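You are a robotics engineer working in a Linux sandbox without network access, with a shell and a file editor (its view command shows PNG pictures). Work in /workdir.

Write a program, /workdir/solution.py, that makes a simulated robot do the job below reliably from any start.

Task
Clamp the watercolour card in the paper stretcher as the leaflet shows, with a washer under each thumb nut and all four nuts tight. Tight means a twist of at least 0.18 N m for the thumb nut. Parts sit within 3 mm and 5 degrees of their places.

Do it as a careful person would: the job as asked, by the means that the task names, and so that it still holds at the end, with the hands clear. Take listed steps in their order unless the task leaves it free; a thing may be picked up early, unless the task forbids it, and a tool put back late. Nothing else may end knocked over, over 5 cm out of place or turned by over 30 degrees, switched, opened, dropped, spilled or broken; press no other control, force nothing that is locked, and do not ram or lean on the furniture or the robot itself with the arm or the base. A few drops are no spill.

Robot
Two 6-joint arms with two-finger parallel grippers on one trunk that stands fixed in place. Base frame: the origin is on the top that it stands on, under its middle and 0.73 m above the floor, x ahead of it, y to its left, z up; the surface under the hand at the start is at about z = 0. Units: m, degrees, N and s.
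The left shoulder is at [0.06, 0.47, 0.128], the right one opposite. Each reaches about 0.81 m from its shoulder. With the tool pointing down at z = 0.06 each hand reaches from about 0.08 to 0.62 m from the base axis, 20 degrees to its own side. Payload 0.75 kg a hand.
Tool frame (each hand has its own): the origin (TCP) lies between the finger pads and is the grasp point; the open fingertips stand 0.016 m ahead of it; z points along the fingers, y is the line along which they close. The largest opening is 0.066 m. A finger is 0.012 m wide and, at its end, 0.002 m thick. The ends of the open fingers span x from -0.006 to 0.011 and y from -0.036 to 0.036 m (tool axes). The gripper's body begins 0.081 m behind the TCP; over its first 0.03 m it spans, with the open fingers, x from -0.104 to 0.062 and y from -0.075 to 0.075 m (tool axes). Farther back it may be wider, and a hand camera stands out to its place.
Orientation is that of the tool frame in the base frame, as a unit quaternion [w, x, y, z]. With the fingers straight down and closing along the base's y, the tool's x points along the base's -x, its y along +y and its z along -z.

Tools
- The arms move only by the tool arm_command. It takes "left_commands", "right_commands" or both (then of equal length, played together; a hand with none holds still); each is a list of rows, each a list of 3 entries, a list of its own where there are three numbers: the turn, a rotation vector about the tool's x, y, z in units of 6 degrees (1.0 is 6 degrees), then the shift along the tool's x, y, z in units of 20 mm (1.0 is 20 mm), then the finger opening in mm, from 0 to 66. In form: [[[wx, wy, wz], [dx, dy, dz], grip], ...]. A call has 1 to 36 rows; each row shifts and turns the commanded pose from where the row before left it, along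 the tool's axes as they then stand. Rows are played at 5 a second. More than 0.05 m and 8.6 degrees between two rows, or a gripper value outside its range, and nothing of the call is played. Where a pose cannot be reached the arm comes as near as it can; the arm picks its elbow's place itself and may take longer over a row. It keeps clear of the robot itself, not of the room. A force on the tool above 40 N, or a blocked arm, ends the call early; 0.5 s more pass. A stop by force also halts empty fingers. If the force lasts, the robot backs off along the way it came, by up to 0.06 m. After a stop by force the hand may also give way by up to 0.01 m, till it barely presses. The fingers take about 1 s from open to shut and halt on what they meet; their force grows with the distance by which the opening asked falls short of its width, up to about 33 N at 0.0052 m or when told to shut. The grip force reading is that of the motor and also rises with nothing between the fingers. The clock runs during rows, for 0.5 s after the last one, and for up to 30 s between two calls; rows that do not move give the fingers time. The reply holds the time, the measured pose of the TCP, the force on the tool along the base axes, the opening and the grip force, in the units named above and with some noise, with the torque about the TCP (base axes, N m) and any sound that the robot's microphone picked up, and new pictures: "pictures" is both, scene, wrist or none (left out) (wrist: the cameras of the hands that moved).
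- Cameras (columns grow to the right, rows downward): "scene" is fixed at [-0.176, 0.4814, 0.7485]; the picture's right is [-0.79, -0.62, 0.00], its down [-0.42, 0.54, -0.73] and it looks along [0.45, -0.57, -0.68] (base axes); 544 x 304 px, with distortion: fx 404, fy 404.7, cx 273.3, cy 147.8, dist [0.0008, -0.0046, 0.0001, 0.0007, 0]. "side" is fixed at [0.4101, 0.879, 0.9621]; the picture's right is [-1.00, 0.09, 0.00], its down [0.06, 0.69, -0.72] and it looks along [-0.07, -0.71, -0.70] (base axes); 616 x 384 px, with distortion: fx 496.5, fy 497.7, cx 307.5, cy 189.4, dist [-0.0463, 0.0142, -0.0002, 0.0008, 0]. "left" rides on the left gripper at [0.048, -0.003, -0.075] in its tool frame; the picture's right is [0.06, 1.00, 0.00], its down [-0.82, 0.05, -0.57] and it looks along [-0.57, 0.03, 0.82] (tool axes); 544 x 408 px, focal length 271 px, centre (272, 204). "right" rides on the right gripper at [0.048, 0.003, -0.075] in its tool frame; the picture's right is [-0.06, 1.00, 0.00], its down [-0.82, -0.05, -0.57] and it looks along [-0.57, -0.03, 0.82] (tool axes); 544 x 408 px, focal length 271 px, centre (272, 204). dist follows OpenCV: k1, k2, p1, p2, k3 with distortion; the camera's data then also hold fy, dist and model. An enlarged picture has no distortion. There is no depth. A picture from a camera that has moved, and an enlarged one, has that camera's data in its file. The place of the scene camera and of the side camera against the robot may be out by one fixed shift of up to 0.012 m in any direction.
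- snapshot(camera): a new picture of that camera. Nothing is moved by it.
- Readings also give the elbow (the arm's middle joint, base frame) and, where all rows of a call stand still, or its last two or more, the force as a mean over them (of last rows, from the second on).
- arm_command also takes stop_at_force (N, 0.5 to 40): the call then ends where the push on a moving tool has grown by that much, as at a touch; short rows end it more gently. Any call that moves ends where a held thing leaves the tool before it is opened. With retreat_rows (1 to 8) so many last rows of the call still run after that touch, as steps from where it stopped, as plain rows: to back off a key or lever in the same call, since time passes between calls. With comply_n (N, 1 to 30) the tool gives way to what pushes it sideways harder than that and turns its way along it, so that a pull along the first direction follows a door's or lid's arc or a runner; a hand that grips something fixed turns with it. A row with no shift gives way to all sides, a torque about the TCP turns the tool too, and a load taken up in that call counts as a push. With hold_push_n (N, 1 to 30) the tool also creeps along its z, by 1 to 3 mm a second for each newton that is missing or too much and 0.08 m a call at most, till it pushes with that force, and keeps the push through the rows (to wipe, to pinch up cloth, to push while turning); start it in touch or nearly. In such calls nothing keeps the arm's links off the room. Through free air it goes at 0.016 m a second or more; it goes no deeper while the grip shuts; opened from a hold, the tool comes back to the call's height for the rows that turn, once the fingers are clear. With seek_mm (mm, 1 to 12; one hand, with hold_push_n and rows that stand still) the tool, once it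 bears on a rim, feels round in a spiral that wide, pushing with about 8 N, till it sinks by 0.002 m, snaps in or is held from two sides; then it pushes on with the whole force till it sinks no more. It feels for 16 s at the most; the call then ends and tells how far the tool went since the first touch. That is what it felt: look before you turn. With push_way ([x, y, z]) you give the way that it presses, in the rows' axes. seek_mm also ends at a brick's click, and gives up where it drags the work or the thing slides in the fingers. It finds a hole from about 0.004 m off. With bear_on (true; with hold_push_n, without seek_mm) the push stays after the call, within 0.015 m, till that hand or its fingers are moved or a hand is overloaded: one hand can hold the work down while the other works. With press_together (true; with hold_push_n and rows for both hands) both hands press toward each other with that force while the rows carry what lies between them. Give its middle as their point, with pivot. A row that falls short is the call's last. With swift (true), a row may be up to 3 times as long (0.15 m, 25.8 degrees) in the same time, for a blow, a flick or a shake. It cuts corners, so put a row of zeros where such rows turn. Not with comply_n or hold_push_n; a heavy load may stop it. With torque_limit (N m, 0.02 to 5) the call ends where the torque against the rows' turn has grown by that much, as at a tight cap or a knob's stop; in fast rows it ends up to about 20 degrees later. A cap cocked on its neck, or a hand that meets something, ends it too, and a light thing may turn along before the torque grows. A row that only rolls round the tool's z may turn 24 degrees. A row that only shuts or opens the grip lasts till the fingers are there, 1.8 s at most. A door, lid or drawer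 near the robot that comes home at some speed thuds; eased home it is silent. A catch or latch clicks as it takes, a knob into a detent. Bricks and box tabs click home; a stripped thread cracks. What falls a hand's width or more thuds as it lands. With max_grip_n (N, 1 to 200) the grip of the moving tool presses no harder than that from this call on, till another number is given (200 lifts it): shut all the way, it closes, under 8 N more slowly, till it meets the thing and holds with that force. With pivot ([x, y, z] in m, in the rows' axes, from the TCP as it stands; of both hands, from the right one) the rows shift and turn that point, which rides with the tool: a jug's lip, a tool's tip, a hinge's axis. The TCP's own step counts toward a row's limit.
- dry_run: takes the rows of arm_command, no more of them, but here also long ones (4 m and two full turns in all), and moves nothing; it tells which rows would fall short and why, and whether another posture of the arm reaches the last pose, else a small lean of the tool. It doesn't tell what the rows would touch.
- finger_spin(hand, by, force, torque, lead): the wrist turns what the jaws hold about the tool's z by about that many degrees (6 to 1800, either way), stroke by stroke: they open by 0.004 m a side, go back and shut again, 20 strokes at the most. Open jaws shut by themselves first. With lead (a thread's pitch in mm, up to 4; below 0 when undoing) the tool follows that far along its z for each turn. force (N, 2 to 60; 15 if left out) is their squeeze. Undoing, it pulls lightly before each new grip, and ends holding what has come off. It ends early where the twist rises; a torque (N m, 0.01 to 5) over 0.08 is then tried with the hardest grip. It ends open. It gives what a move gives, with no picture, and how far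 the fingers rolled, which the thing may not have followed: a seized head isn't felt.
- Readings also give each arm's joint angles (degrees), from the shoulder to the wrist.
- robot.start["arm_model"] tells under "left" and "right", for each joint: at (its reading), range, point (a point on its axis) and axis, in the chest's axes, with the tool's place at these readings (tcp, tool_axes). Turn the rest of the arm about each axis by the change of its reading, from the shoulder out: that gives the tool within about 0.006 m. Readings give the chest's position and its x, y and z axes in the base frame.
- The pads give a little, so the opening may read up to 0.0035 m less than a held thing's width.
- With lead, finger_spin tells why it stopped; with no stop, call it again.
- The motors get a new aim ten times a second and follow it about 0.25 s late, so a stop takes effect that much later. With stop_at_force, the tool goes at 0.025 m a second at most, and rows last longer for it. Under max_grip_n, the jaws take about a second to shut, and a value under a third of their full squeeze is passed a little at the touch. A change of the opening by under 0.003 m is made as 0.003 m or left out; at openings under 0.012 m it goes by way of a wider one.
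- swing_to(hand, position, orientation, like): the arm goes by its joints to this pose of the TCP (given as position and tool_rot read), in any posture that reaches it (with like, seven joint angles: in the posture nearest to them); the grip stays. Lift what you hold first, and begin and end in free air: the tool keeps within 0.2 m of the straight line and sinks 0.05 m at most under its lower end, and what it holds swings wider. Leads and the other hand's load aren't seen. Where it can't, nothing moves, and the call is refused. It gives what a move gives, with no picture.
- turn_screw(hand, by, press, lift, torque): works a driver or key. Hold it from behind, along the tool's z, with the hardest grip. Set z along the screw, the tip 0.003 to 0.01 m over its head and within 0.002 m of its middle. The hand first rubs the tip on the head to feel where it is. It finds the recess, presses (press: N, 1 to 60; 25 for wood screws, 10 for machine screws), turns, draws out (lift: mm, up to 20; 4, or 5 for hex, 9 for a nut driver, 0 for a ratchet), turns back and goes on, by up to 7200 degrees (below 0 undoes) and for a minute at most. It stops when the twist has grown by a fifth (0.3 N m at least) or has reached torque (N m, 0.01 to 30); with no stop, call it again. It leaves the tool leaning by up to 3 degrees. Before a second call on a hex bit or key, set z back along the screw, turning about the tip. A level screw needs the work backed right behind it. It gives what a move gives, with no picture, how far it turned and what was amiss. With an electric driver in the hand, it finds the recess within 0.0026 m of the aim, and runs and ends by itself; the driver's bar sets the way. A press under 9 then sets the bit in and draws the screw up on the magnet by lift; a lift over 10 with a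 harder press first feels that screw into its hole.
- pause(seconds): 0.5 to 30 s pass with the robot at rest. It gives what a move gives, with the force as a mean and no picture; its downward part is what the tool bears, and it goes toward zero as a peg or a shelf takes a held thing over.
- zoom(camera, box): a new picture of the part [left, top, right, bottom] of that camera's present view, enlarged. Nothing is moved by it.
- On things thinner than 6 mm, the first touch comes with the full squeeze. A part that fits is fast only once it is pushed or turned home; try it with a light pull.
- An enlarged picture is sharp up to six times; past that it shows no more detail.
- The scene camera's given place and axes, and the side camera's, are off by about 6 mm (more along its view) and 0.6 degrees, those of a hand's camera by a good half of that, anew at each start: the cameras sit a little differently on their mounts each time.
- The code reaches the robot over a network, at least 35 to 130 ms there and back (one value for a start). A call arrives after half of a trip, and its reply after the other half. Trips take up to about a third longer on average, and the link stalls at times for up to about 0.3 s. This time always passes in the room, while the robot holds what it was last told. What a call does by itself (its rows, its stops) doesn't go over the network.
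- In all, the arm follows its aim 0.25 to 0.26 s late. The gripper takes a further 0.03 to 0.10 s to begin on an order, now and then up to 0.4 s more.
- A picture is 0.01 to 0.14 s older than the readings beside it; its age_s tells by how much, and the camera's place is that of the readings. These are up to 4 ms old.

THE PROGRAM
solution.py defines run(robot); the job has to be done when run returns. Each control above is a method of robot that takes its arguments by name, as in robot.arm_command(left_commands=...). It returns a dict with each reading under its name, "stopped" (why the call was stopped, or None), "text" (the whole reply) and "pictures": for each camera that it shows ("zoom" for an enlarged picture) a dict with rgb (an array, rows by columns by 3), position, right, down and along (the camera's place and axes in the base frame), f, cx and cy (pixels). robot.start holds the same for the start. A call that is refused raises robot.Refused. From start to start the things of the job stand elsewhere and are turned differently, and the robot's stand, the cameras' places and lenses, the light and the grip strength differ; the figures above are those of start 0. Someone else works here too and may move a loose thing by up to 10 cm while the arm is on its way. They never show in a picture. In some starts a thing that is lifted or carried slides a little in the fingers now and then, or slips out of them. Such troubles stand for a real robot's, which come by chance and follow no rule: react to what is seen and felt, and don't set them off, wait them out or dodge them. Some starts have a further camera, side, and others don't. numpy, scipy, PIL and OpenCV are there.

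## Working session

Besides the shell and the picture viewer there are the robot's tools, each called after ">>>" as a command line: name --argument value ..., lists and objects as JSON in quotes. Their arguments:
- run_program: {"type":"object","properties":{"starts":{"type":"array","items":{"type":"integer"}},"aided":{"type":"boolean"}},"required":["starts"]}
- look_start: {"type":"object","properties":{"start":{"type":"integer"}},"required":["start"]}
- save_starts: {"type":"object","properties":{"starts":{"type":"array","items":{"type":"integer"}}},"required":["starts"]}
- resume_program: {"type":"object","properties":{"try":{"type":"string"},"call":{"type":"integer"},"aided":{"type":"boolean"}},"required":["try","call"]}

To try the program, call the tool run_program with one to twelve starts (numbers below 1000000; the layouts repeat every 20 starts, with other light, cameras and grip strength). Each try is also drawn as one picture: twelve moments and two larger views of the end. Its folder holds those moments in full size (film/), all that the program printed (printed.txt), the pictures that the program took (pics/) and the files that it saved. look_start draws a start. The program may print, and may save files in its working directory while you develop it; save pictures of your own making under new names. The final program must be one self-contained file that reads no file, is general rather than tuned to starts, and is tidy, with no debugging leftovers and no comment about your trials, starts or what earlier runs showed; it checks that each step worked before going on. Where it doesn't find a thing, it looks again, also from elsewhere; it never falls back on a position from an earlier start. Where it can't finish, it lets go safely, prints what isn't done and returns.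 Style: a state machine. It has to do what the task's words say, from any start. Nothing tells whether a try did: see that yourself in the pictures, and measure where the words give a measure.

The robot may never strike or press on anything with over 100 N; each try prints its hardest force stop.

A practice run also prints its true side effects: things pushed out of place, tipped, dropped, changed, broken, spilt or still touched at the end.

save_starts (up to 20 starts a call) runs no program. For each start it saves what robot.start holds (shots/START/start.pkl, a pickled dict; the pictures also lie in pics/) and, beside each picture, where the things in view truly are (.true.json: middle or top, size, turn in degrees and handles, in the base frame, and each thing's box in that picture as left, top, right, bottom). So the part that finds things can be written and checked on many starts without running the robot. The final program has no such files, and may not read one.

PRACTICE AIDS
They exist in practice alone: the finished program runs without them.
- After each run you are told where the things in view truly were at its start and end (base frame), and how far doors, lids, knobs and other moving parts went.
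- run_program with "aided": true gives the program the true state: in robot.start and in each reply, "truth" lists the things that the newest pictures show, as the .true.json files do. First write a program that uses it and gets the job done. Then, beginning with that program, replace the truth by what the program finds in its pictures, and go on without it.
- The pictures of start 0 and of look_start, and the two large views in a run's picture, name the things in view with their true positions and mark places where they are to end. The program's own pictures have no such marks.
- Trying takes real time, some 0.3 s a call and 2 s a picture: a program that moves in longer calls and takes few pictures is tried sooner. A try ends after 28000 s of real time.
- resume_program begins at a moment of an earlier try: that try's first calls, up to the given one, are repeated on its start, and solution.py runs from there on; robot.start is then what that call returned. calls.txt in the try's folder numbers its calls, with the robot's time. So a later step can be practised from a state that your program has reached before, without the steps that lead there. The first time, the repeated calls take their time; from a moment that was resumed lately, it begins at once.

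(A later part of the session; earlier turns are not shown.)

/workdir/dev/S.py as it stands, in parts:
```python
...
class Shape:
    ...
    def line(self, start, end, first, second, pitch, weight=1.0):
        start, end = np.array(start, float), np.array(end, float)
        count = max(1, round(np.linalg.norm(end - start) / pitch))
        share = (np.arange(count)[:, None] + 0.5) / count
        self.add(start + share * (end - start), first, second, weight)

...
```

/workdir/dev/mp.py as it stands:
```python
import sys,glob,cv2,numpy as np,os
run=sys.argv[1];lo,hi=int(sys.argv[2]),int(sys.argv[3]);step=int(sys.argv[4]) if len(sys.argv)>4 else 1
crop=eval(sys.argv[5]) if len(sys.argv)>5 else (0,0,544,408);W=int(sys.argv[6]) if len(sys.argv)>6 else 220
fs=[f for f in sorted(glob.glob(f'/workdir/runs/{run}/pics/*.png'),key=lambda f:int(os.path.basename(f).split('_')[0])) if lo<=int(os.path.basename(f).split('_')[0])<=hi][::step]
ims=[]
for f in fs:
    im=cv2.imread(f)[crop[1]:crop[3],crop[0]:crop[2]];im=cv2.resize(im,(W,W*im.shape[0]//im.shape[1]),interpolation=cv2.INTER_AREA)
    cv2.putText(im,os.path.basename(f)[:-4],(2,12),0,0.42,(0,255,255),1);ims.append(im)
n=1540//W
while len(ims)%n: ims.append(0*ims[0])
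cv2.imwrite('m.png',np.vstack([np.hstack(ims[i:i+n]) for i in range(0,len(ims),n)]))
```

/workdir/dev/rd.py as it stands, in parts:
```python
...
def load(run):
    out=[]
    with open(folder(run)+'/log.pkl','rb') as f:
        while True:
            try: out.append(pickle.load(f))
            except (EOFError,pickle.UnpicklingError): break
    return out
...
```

View /workdir/dev/m.png

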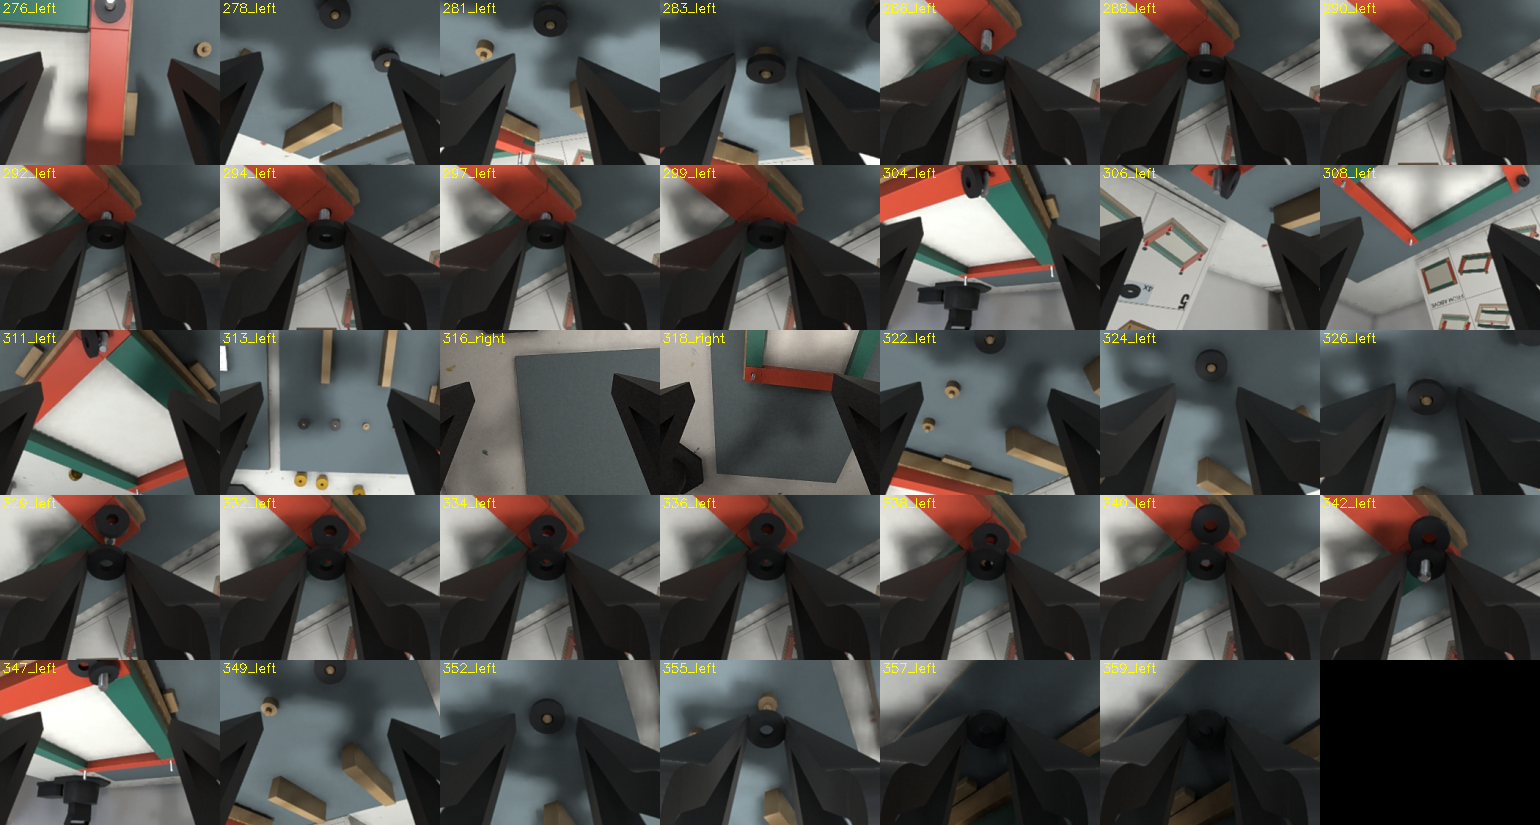

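```bash
cd /workdir/dev && python3 mp.py 029_start113 285 304 1 "(222,120,322,220)" 300; python3 - <<'E'
import json
for n in (286,287,288,289,290,291,292,293,294,296,297,298,299):
    d=json.load(open(f'/workdir/runs/029_start113/pics/{n}_left.json'));print(n,[round(1000*x,1) for x in d['position']],[round(x,3) for x in d['along']])
E
sed -n 1,400p src/50_arm.py
```

```text
286 [403.9, 100.8, 166.4] [0.467, -0.506, -0.725]
287 [400.2, 104.1, 164.2] [0.47, -0.505, -0.724]
288 [399.1, 106.8, 160.5] [0.476, -0.512, -0.715]
289 [396.4, 108.2, 156.7] [0.483, -0.523, -0.703]
290 [396.2, 107.9, 159.9] [0.48, -0.522, -0.705]
291 [397.0, 107.6, 158.5] [0.483, -0.526, -0.699]
292 [395.8, 108.7, 158.8] [0.48, -0.518, -0.708]
293 [397.3, 108.9, 158.6] [0.483, -0.523, -0.702]
294 [397.3, 109.1, 158.7] [0.484, -0.523, -0.702]
296 [397.2, 109.0, 158.8] [0.484, -0.523, -0.702]
297 [396.5, 108.7, 153.1] [0.487, -0.525, -0.698]
298 [396.5, 109.3, 148.6] [0.485, -0.528, -0.697]
299 [396.7, 108.9, 145.1] [0.489, -0.532, -0.691]
# ---------------------------------------------------------------- an arm

class Trouble(Exception):
    """A step did not go as planned."""


class Arm:
    """One arm with its fingers and its camera. All poses here are true ones, after calibration.

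    The joints are soft and have friction, so each is commanded ahead of where it should stand:
    by its droop under gravity, and by half its dead band in the way it is going.
    """

    BAND = np.radians([0.27, 0.6, 0.42, 0.1, 0.17, 0.3])
    DROOP = np.radians([0, -2.4, -2.1, 0, 0, 0])
    STRIDE = np.radians([3.5, 3.5, 4, 6, 6, 7])

    def __init__(self, robot, name):
        self.robot, self.name = robot, name
        start = robot.start
        picture = start["pictures"][name]
        self.chain = Chain(start["arm_model"][name], start["chest position"])
        self.calibration = Calibration(self.chain, inverse(self.reading(start)) @ picture_pose(picture))
        self.gains = white_gains(picture["rgb"])
        self.opening = WIDE_OPEN
        self.command, self.anchored = None, False
        self.bias, self.way = np.zeros(6), np.zeros(6)
        self.sightings = []
        self.part = self.grip = self.width = None
        self.note(start)
        self.frame = self.view()

    def reading(self, reply):
        w, x, y, z = reply[self.name + "_tool_rot"]
        return pose(reply[self.name + "_position"], Rotation.from_quat([x, y, z, w]).as_matrix())

    def note(self, reply):
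        """Takes in a reply; the camera's pose is finer than the other readings."""
        self.reply = reply
        self.picture = (reply.get("pictures") or {}).get(self.name)
        read = self.reading(reply)
        if self.picture is not None:
            read = picture_pose(self.picture) @ inverse(self.calibration.lens)
        self.joints = self.chain.solve(read)
        self.gap = reply[self.name + "_finger_gap"]
        self.force = np.array(reply[self.name + "_force"], float)
        self.torque = np.array(reply[self.name + "_ft_torque"], float)

    @property
    def tool(self):
        return self.calibration.tool(self.joints)

    def solids(self):
        """The hand and the forearm as boxes, for the other arm to keep clear of."""
        fore = self.chain.frames(self.joints)[1]
        middle = apply(self.tool, -self.chain.hand * UP) - fore[:, 2] * self.chain.fore / 2
        return hand_solids(self.tool) + [solid(pose(middle, fore), (0, 0, self.chain.fore / 2 + 0.04), 0.05)]

    def solve(self, tool, room=0.0):
        """The joints for a pose, or None where it is out of reach."""
        joints = self.calibration.joints(tool)
        return joints if self.chain.room(joints) >= room else None

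    def strain(self, tools):
        """How awkward each of a stack of poses is; inf where it is out of reach."""
        errors = self.calibration.errors
        return self.chain.strain(self.chain.solve(inverse(self.calibration.mounting(errors)) @ tools) - errors[:6])

    def reach(self, tool):
        joints = self.solve(tool, -1.0)
        if joints is None:
            raise Trouble(f"the {self.name} arm cannot reach that far")
        return joints

    def effort(self, joints):
        """How far it is to these joints, in degrees of the slowest one."""
        return np.degrees(np.abs((joints - self.joints) * self.STRIDE[0] / self.STRIDE).max())

    def droop(self, joints):
        return self.DROOP * self.chain.levers(joints) + self.bias

    def anchor(self):
        """Gives the arm an absolute command where it stands, so that rows can count from it."""
        self.command, self.way = self.joints + self.droop(self.joints), np.zeros(6)
        self.anchored = True
        aim = self.chain.forward(self.command)
        x, y, z, w = Rotation.from_matrix(aim[:3, :3]).as_quat().tolist()
        self.note(self.robot.swing_to(hand=self.name, position=aim[:3, 3].tolist(), orientation=[w, x, y, z],
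                                      like=list(self.reply[self.name + "_joint angles"])))

    def row(self, start, end):
        step = inverse(start) @ end
        return [(np.degrees(rotvec(step[:3, :3])) / 6).tolist(), (step[:3, 3] / 0.02).tolist(),
                1000 * float(np.clip(self.opening, 0, WIDE_OPEN))]

    def send(self, aims, look=False, **options):
        """Sends commanded poses as rows. Returns why the arm stopped early, or None."""
        rows = [self.row(*pair) for pair in zip(aims, aims[1:])]
        for first in range(0, len(rows), 36):
            pictures = {"pictures": "wrist"} if look and first + 36 >= len(rows) else {}
            self.note(self.robot.arm_command(**{self.name + "_commands": rows[first:first + 36]},
                                             **pictures, **options))
            cause = self.reply["stopped"] or ("out of reach" if "out of reach" in self.reply["text"] else None)
            if cause:
                self.command, self.way = self.joints + self.droop(self.joints), np.zeros(6)
                self.anchored = False
                if self.part and "left the tool" in cause:
                    self.lose()
                return cause
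        return None

    def lose(self):
        """Takes note that the held part has slipped out, and lies somewhere below."""
        self.part.place = levelled(self.tool @ self.grip)
        self.part.place[2, 3] = 0.025
        self.part = None

    def play(self, commands, rest=1, **options):
        """Goes through joint commands, and rests for some rows."""
        aims = [self.chain.forward(self.command)]
        for command in commands:
            aims += between(aims[-1], self.chain.forward(command), 0.045, 8.3)
            self.command = command
        return self.send(aims + aims[-1:] * rest, **options)

    def roll(self, degrees, stride, rest=0, **options):
        """Sets the fingers, then turns the last joint alone."""
        angles = np.linspace(0, degrees, int(abs(degrees) / stride) + 2)
        start = self.chain.forward(self.command)
        self.command = self.command + np.radians([0, 0, 0, 0, 0, degrees])
        return self.send([start @ pose(axes=about(UP, angle)) for angle in [0, *angles] + [degrees] * rest], **options)

    def telling(self, change):
        """The part of a change of the joints that moves the tool; a nearly straight elbow hardly does."""
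        here = self.chain.forward(self.joints)
        slopes = np.array([difference(self.chain.forward(self.joints + step), here) / 1e-6
                           for step in 1e-6 * np.eye(6)]) * (0.1, 0.1, 0.1, 1, 1, 1)
        normal = slopes @ slopes.T
        return np.linalg.solve(normal + 0.02 ** 2 * np.eye(6), normal @ change)

    def follow(self, path, free=True, **options):
        """Takes the joints along a path; in free air, the miss at its end corrects the droop."""
        commands, last = [], self.joints
        for joints in path:
            self.way = np.where(np.abs(joints - last) > np.radians(0.04), np.sign(joints - last), self.way)
            last = joints
            commands.append(joints + self.droop(joints) + self.BAND * self.way)
        cause = self.play(commands, **options)
        if free and not cause and np.linalg.norm(self.force) < TOUCH:
            self.bias += 0.5 * self.telling(last - self.joints)
        return cause

    def steps(self, start, end):
        count = int(np.abs((end - start) / self.STRIDE).max()) + 1
        return [start + (end - start) * share for share in np.linspace(0, 1, count + 1)[1:]]

    def glide(self, *targets, stride=0.015, **options):
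        """Moves the tool along straight lines."""
        tools = [tool for pair in zip((self.tool, *targets), targets) for tool in between(*pair, stride, 5)]
        cause = self.follow([self.reach(tool) for tool in tools], **options)
        if cause:
            raise Trouble(f"the {self.name} arm was stopped: {cause}")

    def rise(self, shift, **options):
        """Draws the hand up and away. At the end of its reach, the shoulder alone lifts it."""
        if not self.anchored:
            self.anchor()
        goal = self.solve(shifted(self.tool, shift))
        if goal is None:
            goal = self.joints - 2 * np.linalg.norm(shift) * np.eye(6)[1]
        cause = self.follow(np.linspace(self.joints, goal, 4)[1:], **options)
        if cause:
            raise Trouble(f"the {self.name} arm was stopped: {cause}")

    def miss(self, target, marks):
        """How far the worst of some points of the tool is from its place: sideways, and in height."""
        off = apply(target, marks) - apply(self.tool, marks)
        return np.hypot(off[:, 0], off[:, 1]).max(), np.abs(off[:, 2]).max()

    def settle(self, target, marks, sideways=0.0007, height=0.002, tries=6, push=TOUCH):
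        """Nudges the tool until those points of it are in their places; eases off where it meets something."""
        goal, bias = self.reach(target), self.bias.copy()
        for attempt in range(tries + 1):
            if np.linalg.norm(self.force) > push:
                self.bias = bias
                return self.relax(look=True)
            if attempt == tries or np.all(np.divide(self.miss(target, marks), (sideways, height)) < 1 + 0.12 * attempt):
                return
            self.follow([self.joints + self.telling(goal - self.joints)], look=True)

    def relax(self, **options):
        """Puts the commands in the middle of the dead bands, where the joints do not creep."""
        self.way = np.zeros(6)
        self.play([self.joints + self.droop(self.joints)], **options)

    def set_fingers(self, opening, squeeze=FULL_SQUEEZE, **options):
        """Opens or shuts the fingers where the hand stands."""
        self.opening = opening
        return self.play([], rest=2, max_grip_n=squeeze, **options)

    def shot(self):
        """The newest picture with the joints and the opening that go with it."""
        if self.picture is None:
            self.play([], look=True)
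        return self.picture, self.joints, self.gap

    def view(self, shot=None):
        """A picture with the camera's true pose and the fingers masked out."""
        picture, joints, gap = shot or self.shot()
        tool = self.calibration.tool(joints)
        view = View(picture, self.gains, tool @ self.calibration.eye())
        for side in (-1, 1):
            near, far, back, inner = finger_edges(gap - 0.002, side)
            near, outward = near + (0.001, 0, 0.0007), side * 0.3 * LEFT
            corners = [near, near + side * 0.002 * LEFT, near + 0.028 * back, near + 0.028 * back + outward,
                       far + 0.075 * inner + outward, far + 0.075 * inner, far]
            cv2.fillPoly(view.blind, [view.project(apply(tool, corners)).astype(np.int32)], 1)
        return view

    def sees(self, tool, points):
        """Which points the camera would show past the open fingers with the tool in this pose."""
        local = apply(inverse(tool @ self.calibration.eye()), points)
        return self.frame.shows(self.frame.project(apply(self.frame.camera, local)), 8)

    def aimed(self, axes, point, row, distance):
        """The tool's pose with these axes whose camera has the point on a row of its picture."""
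        eye = self.calibration.eye()
        ray = eye[:3, :3] @ unit([0, row, 1])
        return pose(point - axes @ (eye[:3, 3] + distance * ray), axes)
```

View /workdir/dev/m.png

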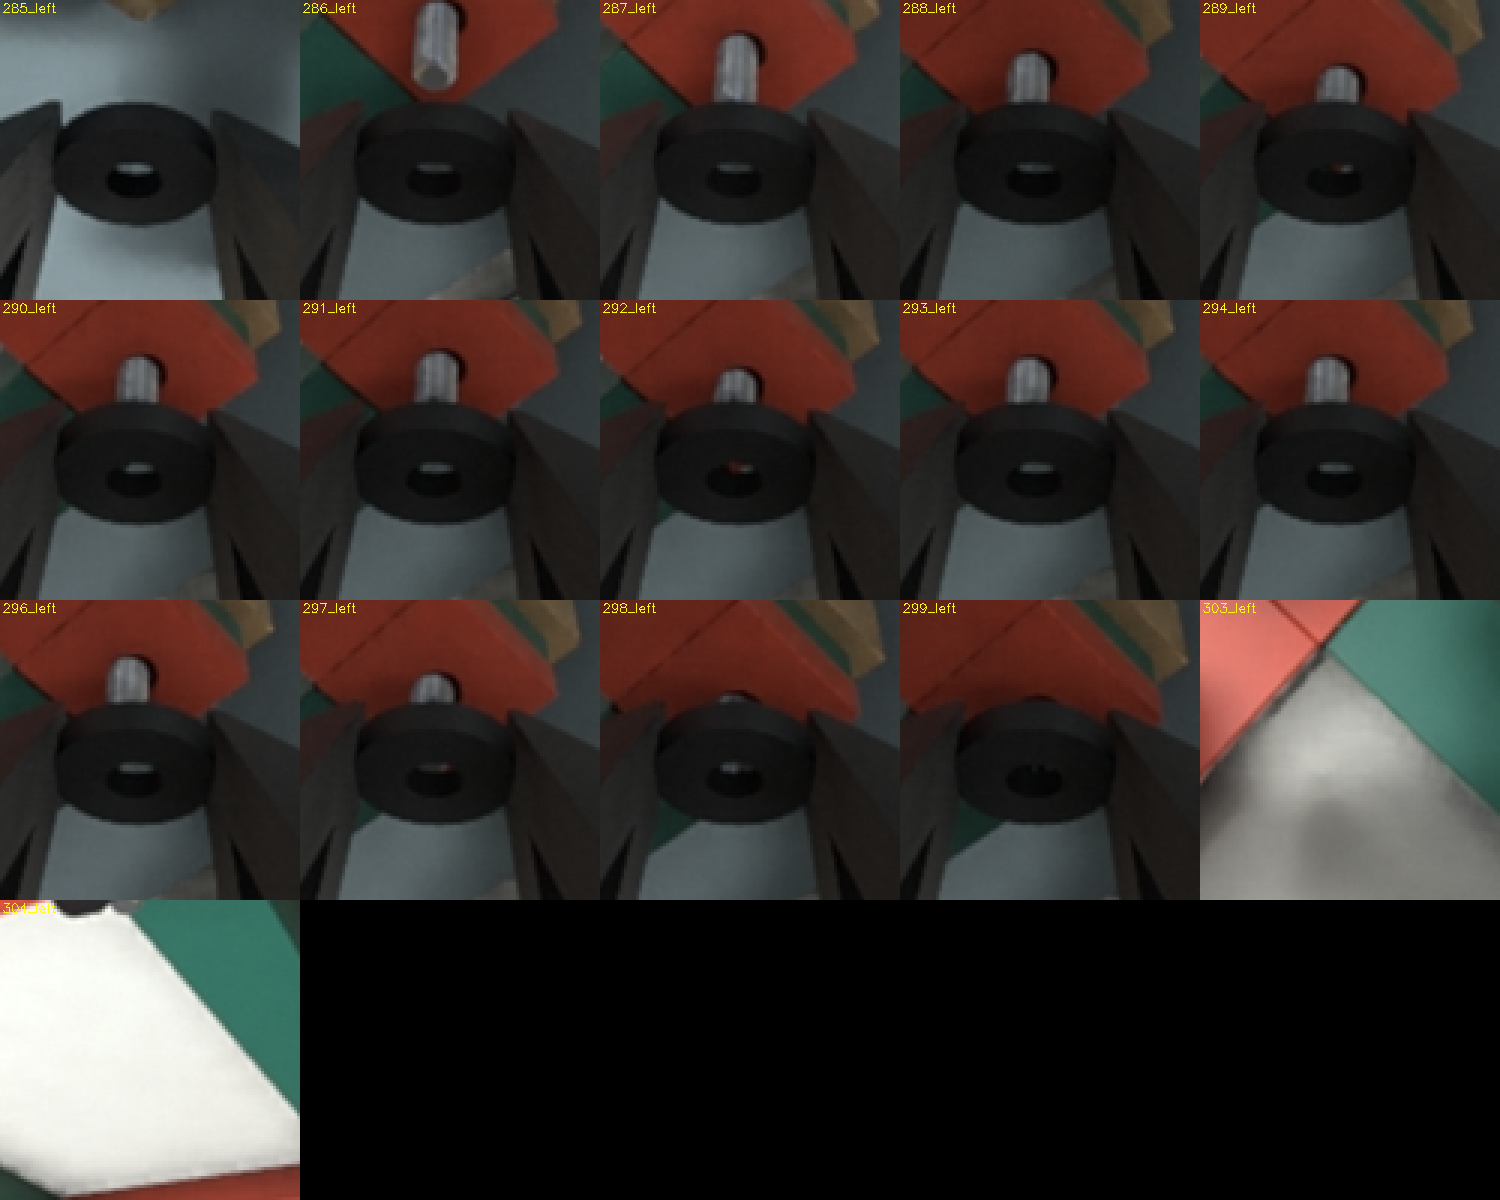

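```bash
cd /workdir/dev && python3 - <<'E'
import cv2,glob,numpy as np
fs=sorted(glob.glob('/workdir/runs/029_start101/film/*.png'))[6:]
ims=[cv2.resize(cv2.imread(f)[70:260,80:460],None,fx=2,fy=2) for f in fs]
for im,f in zip(ims,fs):
    cv2.putText(im,f.split('/')[-1],(2,14),0,0.5,(0,255,255),1)
    for y in range(0,380,40): cv2.line(im,(0,y),(760,y),(255,0,255),1)
cv2.imwrite('m.png',np.vstack([np.hstack(ims[i:i+2]) for i in range(0,6,2)]))
E
ls ../runs/029_start101/pics | wc -l; ls ../runs/029_start101/pics | sort -n | tail -2; cat src/60_finding.py
```

```text
1474
1139_right.json
1139_right.png
# ---------------------------------------------------------------- finding things

class Plan:
    """The work top from above at some height, pieced together from views."""

    CELL = 0.003

    def __init__(self, views, height, middle=(0.35, -0.07), reach=(0.35, 0.68)):
        self.views = views
        axes = [np.arange(at - far, at + far, self.CELL) for at, far in zip(middle, reach)]
        self.points = np.stack([*np.meshgrid(*axes, indexing="ij"), np.full((len(axes[0]), len(axes[1])), height)], -1)
        self.pixels = [view.project(self.points) for view in views]
        self.weights = []
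        for view, pixels in zip(views, self.pixels):
            sight = view.camera[:3, 3] - self.points
            self.weights.append(view.shows(pixels) * (sight[..., 2] / np.linalg.norm(sight, axis=2)) ** 3)

    def layers(self, colour):
        return [view.sample(view.likely(colour), pixels) for view, pixels in zip(self.views, self.pixels)]

    def blend(self, layers):
        votes = sum(layer * weight for layer, weight in zip(layers, self.weights))
        return (votes / (sum(self.weights) + 0.02)).astype(np.float32)

    def share(self, colour):
        """From -1 to 1: whether each cell has this colour; 0 where no view shows it."""
        layers = [2 * layer - 1 for layer in self.layers(colour)]
        if colour == "brass":
            layers = [np.maximum(layer, 1.3 * view.sample(view.glare, pixels) - 1)
                      for layer, view, pixels in zip(layers, self.views, self.pixels)]
        return self.blend(layers)

    def stencil(self, half, radius, yaw, border):
        """Weights for the mean over a turned and rounded rectangle, less that over a border round it."""
        reach = int((np.hypot(*half) + radius + 1.5 * border) / self.CELL) + 1
        cells = self.CELL * np.stack(np.mgrid[-reach:reach + 1, -reach:reach + 1], -1)
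        past = np.abs(cells @ about(UP, yaw)[:2, :2]) - half
        away = np.linalg.norm(np.maximum(past, 0), axis=2) + np.minimum(past.max(2), 0) - radius
        inside = ramp(away, self.CELL / 2, -self.CELL / 2)
        around = ramp(away, border + self.CELL / 2, border - self.CELL / 2) - inside
        return (inside / inside.sum() - 0.5 * around / around.sum()).astype(np.float32)

    def rate(self, share, half, radius, border):
        """For each cell, how well the outline fits there at the best yaw (1 at most), and that yaw."""
        yaws = np.arange(-90, 90, 180 if radius else 3)
        ratings = np.array([cv2.filter2D(share, -1, self.stencil(np.array(half), radius, yaw, border),
                                         borderType=cv2.BORDER_CONSTANT) for yaw in yaws])
        return ratings.max(0) / 1.5, yaws[ratings.argmax(0)]

    def dark_spots(self):
        """For each cell, by how much a washer there would be darker than all that lies round it."""
        layers = []
        for layer in self.layers("dark"):
            layer = cv2.GaussianBlur(layer, (0, 0), 0.5)
            steps = [np.roll(layer, np.round(2 * way[:2]).astype(int), (0, 1))
                     - np.roll(layer, np.round(4.7 * way[:2]).astype(int), (0, 1))
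                     for way in (about(UP, angle)[:, 0] for angle in range(0, 360, 45))]
            layers.append(np.clip(np.sort(steps, 0)[1:3].mean(0) / 0.15, -0.3, 1))
        return self.blend(layers)


def find_base(views):
    """A wooden rectangle with the board's colour round it, or None."""
    plan = Plan(views, BASE_TOP)
    ratings, yaws = plan.rate((plan.share("wood") - plan.share("board")) / 2, BASE_HALF, 0, 0.03)
    cell = np.unravel_index(ratings.argmax(), ratings.shape)
    if ratings[cell] < 0.3:
        return None
    place = pose(plan.points[cell], about(UP, yaws[cell]))
    shape, doubt = base_shape(), spread([0.01, 0.01, 4], [0.015, 0.015, 0.0001])
    fits = [Fit([view], shape, place @ pose(axes=about(UP, yaw)), doubt, (12, 8, 5, 3))
            for view in views for yaw in (-5, 0, 5)]
    fit = max(fits, key=lambda fit: (fit.support - 0.4) * fit.count)
    if fit.support < 0.6:
        return place
    return pose(np.r_[fit.place[:2, 3], place[2, 3]], about(UP, heading(fit.place[:3, 0])))


def telling_views(kind, views, place, count=3):
    """Those few views that show a part best, and from the most different sides."""
    worth, sights = [], []
    for view in views:
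        sight = place[:3, 3] - view.camera[:3, 3]
        shown = view.shows(view.project(apply(place, kind.cloud))).mean()
        worth.append(shown ** 2 * (sight @ view.camera[:3, 2] > 0) * np.sqrt(abs(unit(sight)[2])) / (sight @ sight))
        sights.append(sight)
    chosen = []
    while len(chosen) < count and max(worth) > 0.5:
        chosen.append(int(np.argmax(worth)))
        worth = [value * ramp(angle_between(sight, sights[chosen[-1]]), 0, 30) for value, sight in zip(worth, sights)]
    return [views[index] for index in chosen]


def rated_fit(kind, views, guess, covariance, reaches, others=()):
    """A fit with a rating from 0 to 1 for how well it explains the views."""
    fit = Fit(views, kind.shape, guess, covariance, reaches, others)
    fit.rating = (fit.support + np.mean([overlap(view, kind.shape, fit.place, others) for view in views] or 0)) / 2
    return fit


def identify(kind, views, rough, others=()):
    """Tries the ways in which a part may lie about a rough place, and returns the best fit."""
    views = telling_views(kind, views, rough)
    doubt = spread({NUT: 15, CARD: (1, 1, 5)}.get(kind, 6), [0.006, 0.006, 0.008])
    reaches = (12, 7, 4) if kind.radius else (18, 10, 5)
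    guesses = [rough @ pose(axes=stance) for stance in kind.stances]
    guesses += [rough @ pose(about(UP, yaw) @ (0.006, 0, 0)) for yaw in range(0, 360, 60) if kind.radius]
    fits = []
    for guess in guesses:
        fits.append(rated_fit(kind, views, guess, doubt, reaches, others))
        if len(fits) == 2 and max(fit.rating for fit in fits) > 0.9:
            break
    best = sorted(fits, key=lambda fit: -fit.rating)[:3]
    return max((rated_fit(kind, views, fit.place, doubt, (5, 3, 3), others) for fit in best), key=lambda fit: fit.rating)


def search(kind, views, allowed, others=(), **window):
    """Fits of the things that look like this kind of part, the likeliest first."""
    plan = Plan(views, 0.04 if kind is CARD else 0.02, **window)
    if kind is WASHER:
        ratings, yaws = plan.dark_spots(), np.zeros(plan.points.shape[:2])
    else:
        ratings, yaws = plan.rate(plan.share(kind.shape.colour), kind.half[:2], 0.85 * kind.radius,
                                  0.02 if kind is CARD else 0.009)
    ratings = ratings * allowed(plan.points)
    for _ in range(2 * len(kind.seats) + 1):
        cell = np.unravel_index(ratings.argmax(), ratings.shape)
        if ratings[cell] < (0.12 if kind is NUT else 0.3):
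            return
        rough = pose(plan.points[cell], about(UP, yaws[cell]))
        yield identify(kind, views, rough, others)
        ratings[(np.abs(apply(inverse(rough), plan.points)[..., :2]) < kind.size[:2] + 0.008).all(2)] = 0
```

View /workdir/dev/m.png

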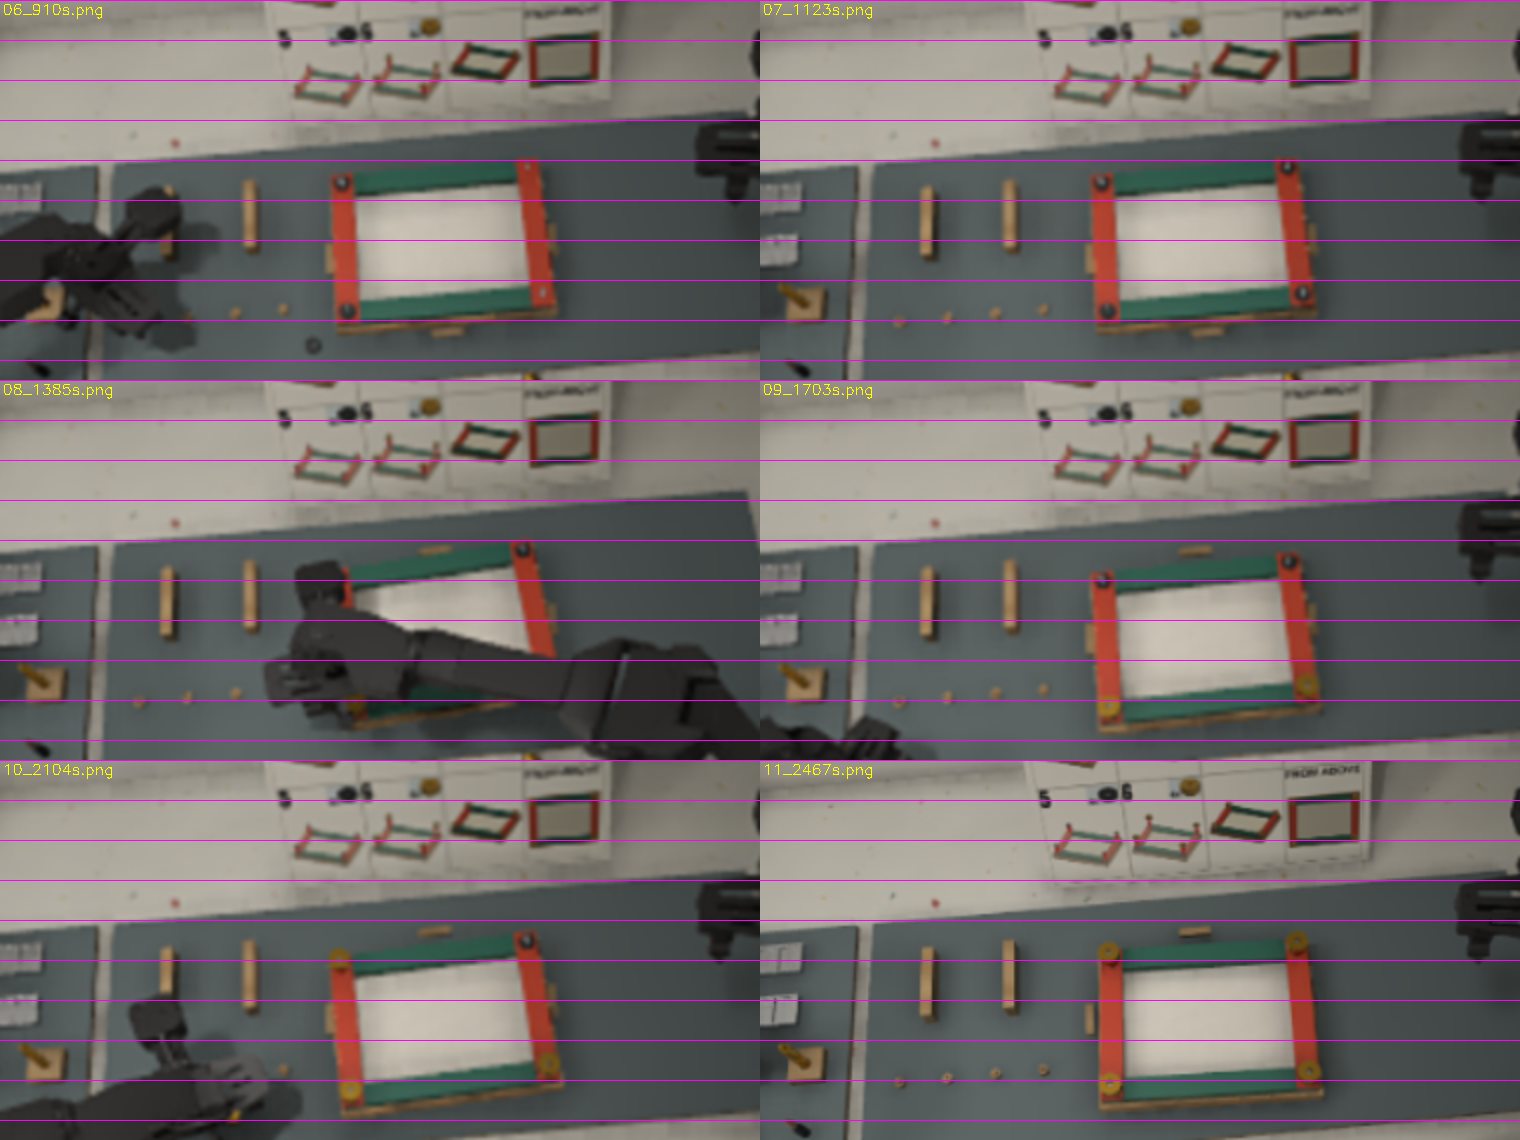

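```bash
cd /workdir/dev && awk '$2>1115 && $2<1390' ../runs/029_start101/calls.txt | awk '{printf "%s:%s ", $1,$2}' | cut -c1-300; echo;  awk '$2>1380 && $2<1390' ../runs/029_start101/calls.txt; cat ../runs/029_start101/pics/1139_right.json | head -c 600; python3 mp.py 029_start101 490 640 2 "(72,0,472,300)" 192
```

```text
484:1116.7 485:1120.0 486:1123.3 487:1130.9 488:1137.0 489:1146.7 490:1148.0 491:1149.1 492:1150.1 493:1151.4 494:1153.0 495:1158.4 496:1159.5 497:1160.9 498:1162.0 499:1163.1 500:1164.1 501:1165.1 502:1166.2 503:1167.4 504:1168.7 505:1169.9 506:1171.0 507:1172.0 508:1173.2 509:1174.5 510:1175.8 511

615 1381.4 s arm_command
616 1382.7 s arm_command
617 1383.5 s swing_to
618 1384.7 s arm_command
619 1386.3 s arm_command
620 1387.4 s arm_command
621 1388.5 s arm_command
622 1389.5 s arm_command
{"position": [0.4962, -0.214, 0.1871], "right": [0.0463, -0.9988, -0.0168], "down": [-0.6153, -0.0418, 0.7871], "along": [-0.7869, -0.026, -0.6165], "f": 271.2, "cx": 272.0, "cy": 204.0, "age_s": 0.033}
```

View /workdir/dev/m.png

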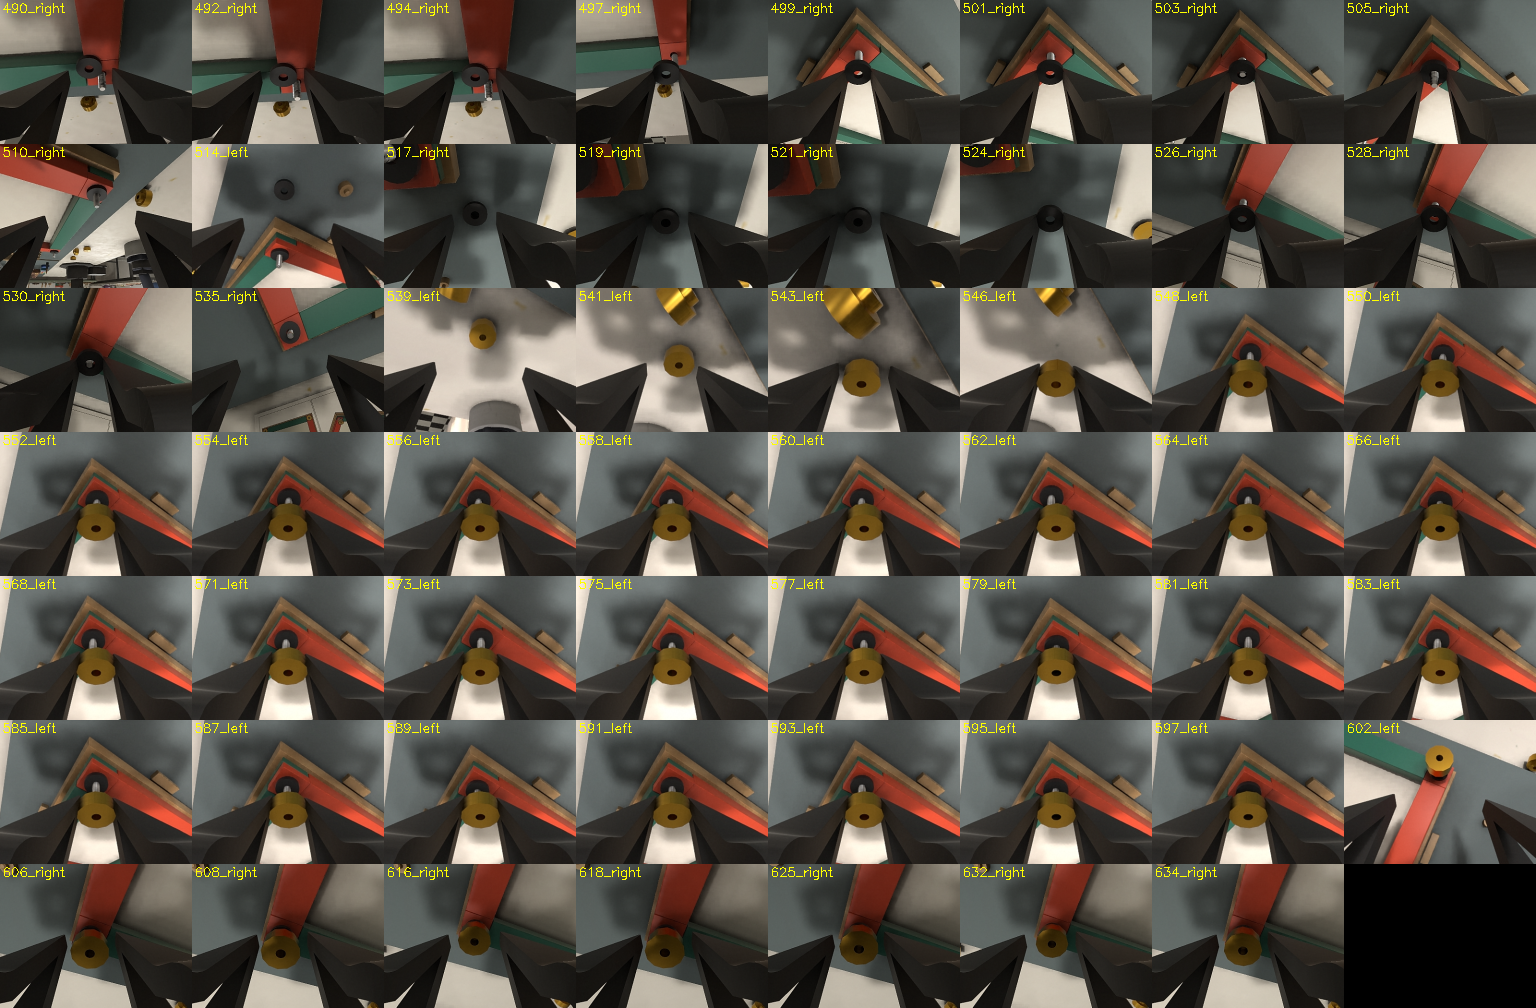

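```bash
cd /workdir/dev && python3 mp.py 029_start101 600 700 1 "(72,0,472,300)" 192; python3 - <<'E'
import json,glob,os,numpy as np
for f in sorted(glob.glob('/workdir/runs/029_start101/pics/*.json'),key=lambda f:int(os.path.basename(f).split('_')[0])):
    n=int(os.path.basename(f).split('_')[0])
    if 603<=n<=700:
        d=json.load(open(f));R=np.array([d['right'],d['down'],d['along']]).T
        s=1 if 'left' in f else -1
        C=np.array([[0.06*s,1,0],[-0.82,0.05*s,-0.57],[-0.57,0.03*s,0.82]]).T
        T=R@np.linalg.inv(C);p=np.array(d['position'])-T@np.array([0.048,-0.003*s,-0.075])
        print(n,(1000*p).round(1),T[:,2].round(2),'%.0f'%np.degrees(np.arctan2(T[1,0],T[0,0])),end=' | ')
E
```

```text
605 [280.1   1.9 113.2] [-0.03 -0.   -1.  ] 29 | 606 [ 2.799e+02 -1.000e-01  8.220e+01] [-0.03 -0.02 -1.  ] 29 | 607 [280.   -1.6  79. ] [-0.03 -0.02 -1.  ] 29 | 608 [279.1  -1.2  80.8] [-0.03 -0.02 -1.  ] 29 | 609 [279.4  -0.6  83.4] [-0.03 -0.01 -1.  ] 29 | 616 [279.1  -1.9 100.1] [-0.03 -0.02 -1.  ] 29 | 617 [278.   -0.8  84.2] [-0.03 -0.02 -1.  ] 29 | 618 [276.7  -2.6  79.6] [-0.04 -0.02 -1.  ] 29 | 624 [276.9  -2.9  97.2] [-0.03 -0.02 -1.  ] 29 | 625 [274.1  -2.7  82. ] [-0.03 -0.01 -1.  ] 29 | 626 [274.8  -2.4  81.2] [-0.03 -0.01 -1.  ] 29 | 632 [277.6  -0.8 100.1] [-0.02  0.   -1.  ] 29 | 633 [274.2  -1.4  84.7] [-0.03 -0.01 -1.  ] 29 | 634 [274.   -1.7  83.6] [-0.03 -0.01 -1.  ] 30 | 640 [274.6  -3.  101.8] [-0.03 -0.02 -1.  ] 30 | 641 [273.3  -2.9  83.9] [-0.03 -0.01 -1.  ] 30 | 642 [270.8  -2.6  81.3] [-0.03 -0.02 -1.  ] 30 | 649 [271.9  -2.9  98.2] [-0.03 -0.02 -1.  ] 29 | 650 [267.6  -1.5  81.6] [-0.03 -0.02 -1.  ] 29 | 651 [268.3  -3.2  77.5] [-0.03 -0.02 -1.  ] 29 | 657 [267.8  -4.2  96.9] [-0.03 -0.02 -1.  ] 30 | 658 [266.1  -5.8  79.4] [-0.03 -0.02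 -1.  ] 30 | 664 [265.3  -5.2  98. ] [-0.03 -0.02 -1.  ] 31 | 665 [262.4  -5.5  82.4] [-0.03 -0.02 -1.  ] 31 | 666 [262.9  -6.   78.5] [-0.03 -0.02 -1.  ] 31 | 667 [261.5  -7.3  78.1] [-0.03 -0.02 -1.  ] 31 | 675 [258.9  -7.1  94.8] [-0.02 -0.02 -1.  ] -121 | 676 [259.8  -2.2  79. ] [-0.02 -0.01 -1.  ] -121 | 677 [261.1  -3.1  76.4] [-0.02 -0.01 -1.  ] -121 | 678 [261.8  -5.2  78. ] [-0.02 -0.02 -1.  ] -121 | 679 [263.6  -4.7  78.4] [-0.02 -0.01 -1.  ] -121 | 690 [279.6  -6.3 129.4] [ 0.22  0.07 -0.97] -155 | 691 [332.8 -24.5 104.8] [-0.68  0.23 -0.7 ] 169 | 692 [274.8   2.  134.1] [ 0.1  -0.24 -0.97] 126 | 693 [279.6 -26.5 125.4] [ 0.09  0.57 -0.82] -93 | 694 [ 234.6 -229.6  252. ] [ 0.53  0.44 -0.72] 47 | 695 [ 455.8 -283.4  232.7] [-0.31  0.5  -0.81] -53 | 696 [ 190.8 -196.7   79.8] [-0.29 -0.   -0.96] 6 | 697 [ 189.8 -210.3   80. ] [ 0.12  0.22 -0.97] -114 | 698 [ 183.6 -216.    47.4] [ 0.31  0.27 -0.91] 9 | 699 [ 184.3 -210.3   30.7] [ 0.31  0.27 -0.91] 8 | 700 [ 185.2 -207.1   21. ] [ 0.31  0.27 -0.91] 8 | 
```

View /workdir/dev/m.png

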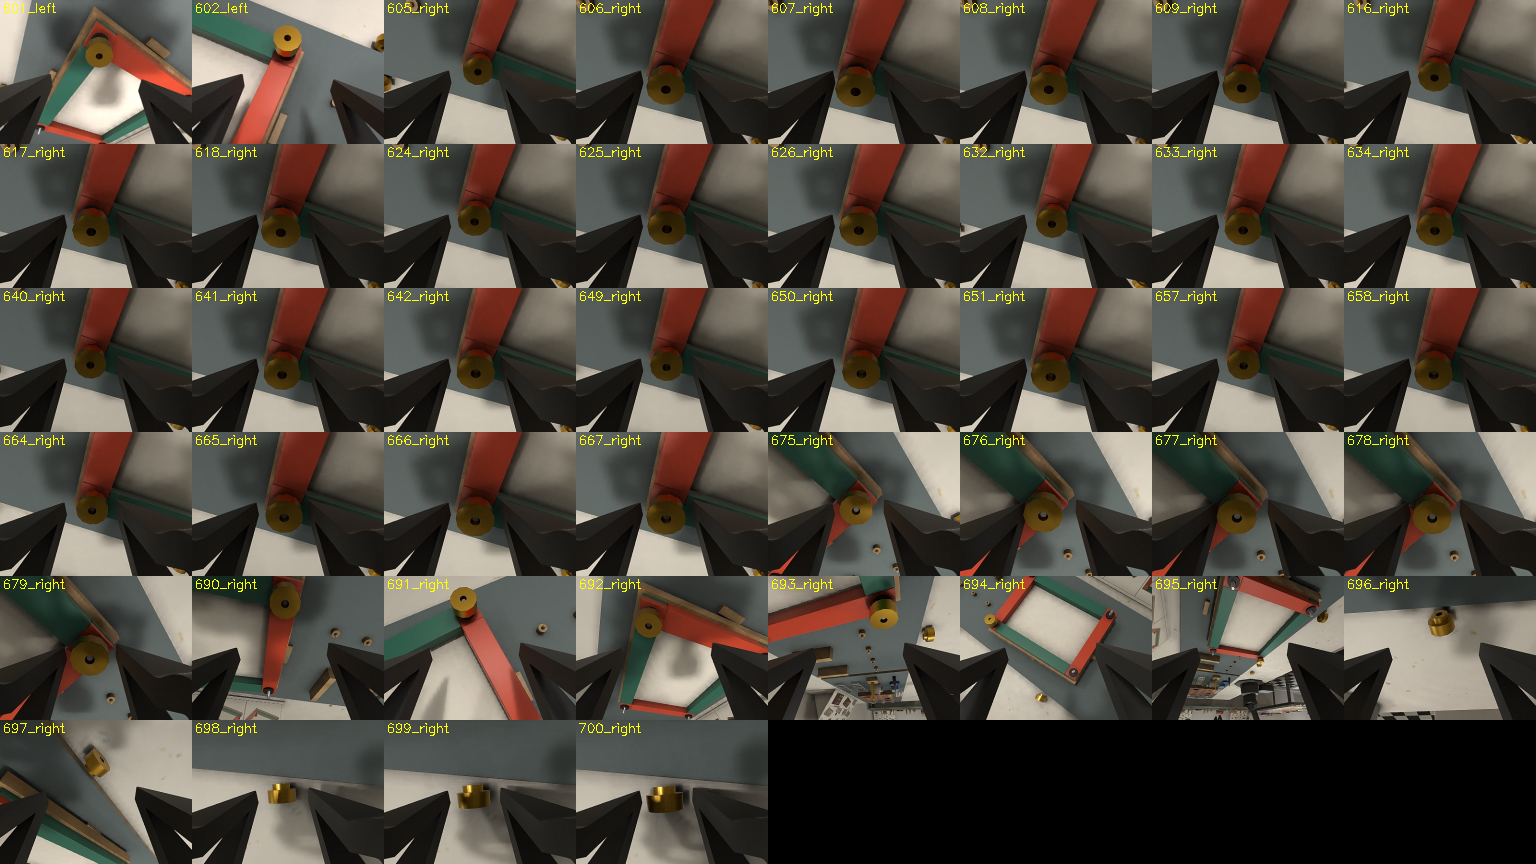

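```bash
cd /workdir/dev && python3 - <<'E'
import cv2,numpy as np,json
ns=[252,253,254,255,256,258,280,281,282,283,285,286,324,325,326,328,329,331]
ims=[]
for n in ns:
    im=cv2.imread(f'/workdir/runs/029_start113/pics/{n}_left.png')[90:230,202:342]
    im=(255*(im/255.)**0.55).astype(np.uint8)
    im=cv2.resize(im,(252,252),interpolation=cv2.INTER_CUBIC);cv2.putText(im,str(n),(2,14),0,0.5,(0,255,255),1);ims.append(im)
    d=json.load(open(f'/workdir/runs/029_start113/pics/{n}_left.json'));R=np.array([d['right'],d['down'],d['along']]).T
    s=1;C=np.array([[0.06*s,1,0],[-0.82,0.05*s,-0.57],[-0.57,0.03*s,0.82]]).T
    T=R@np.linalg.inv(C);p=np.array(d['position'])-T@np.array([0.048,-0.003*s,-0.075])
    print(n,(1000*p).round(1),'pitch %.1f roll %.1f'%(np.degrees(np.arcsin(T[2,0])),np.degrees(np.arcsin(T[2,1]))))
cv2.imwrite('m.png',np.vstack([np.hstack(ims[i:i+6]) for i in range(0,18,6)]))
E
```

```text
252 [301.4 141.6  78.3] pitch -15.0 roll 2.4
253 [307.2 134.3  77.6] pitch -14.0 roll 0.4
254 [304.8 136.1  65.5] pitch 0.5 roll -0.8
255 [303.7 135.9  45.2] pitch 0.3 roll -1.2
256 [304.  136.9  32.2] pitch 0.3 roll -0.8
258 [302.8 137.4  60.8] pitch 0.4 roll -0.8
280 [300.  189.6  80. ] pitch -15.9 roll -0.1
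281 [301.  197.1  63.3] pitch -24.1 roll 1.2
282 [301.3 199.2  43.2] pitch -23.5 roll 1.2
283 [301.7 199.5  30.3] pitch -23.6 roll 1.7
285 [300.7 199.3  60.7] pitch -23.5 roll 1.5
286 [444.1  57.8  99.4] pitch -8.7 roll -0.6
324 [300.9 249.1  63.9] pitch -7.8 roll -0.4
325 [301.7 251.4  45.8] pitch -7.8 roll -0.4
326 [301.7 252.1  33.6] pitch -7.3 roll -0.5
328 [300.3 251.6  65.5] pitch -7.3 roll -0.6
329 [444.4  54.8  98.2] pitch -7.9 roll -0.9
331 [444.2  55.   96.2] pitch -7.9 roll -1.1
```

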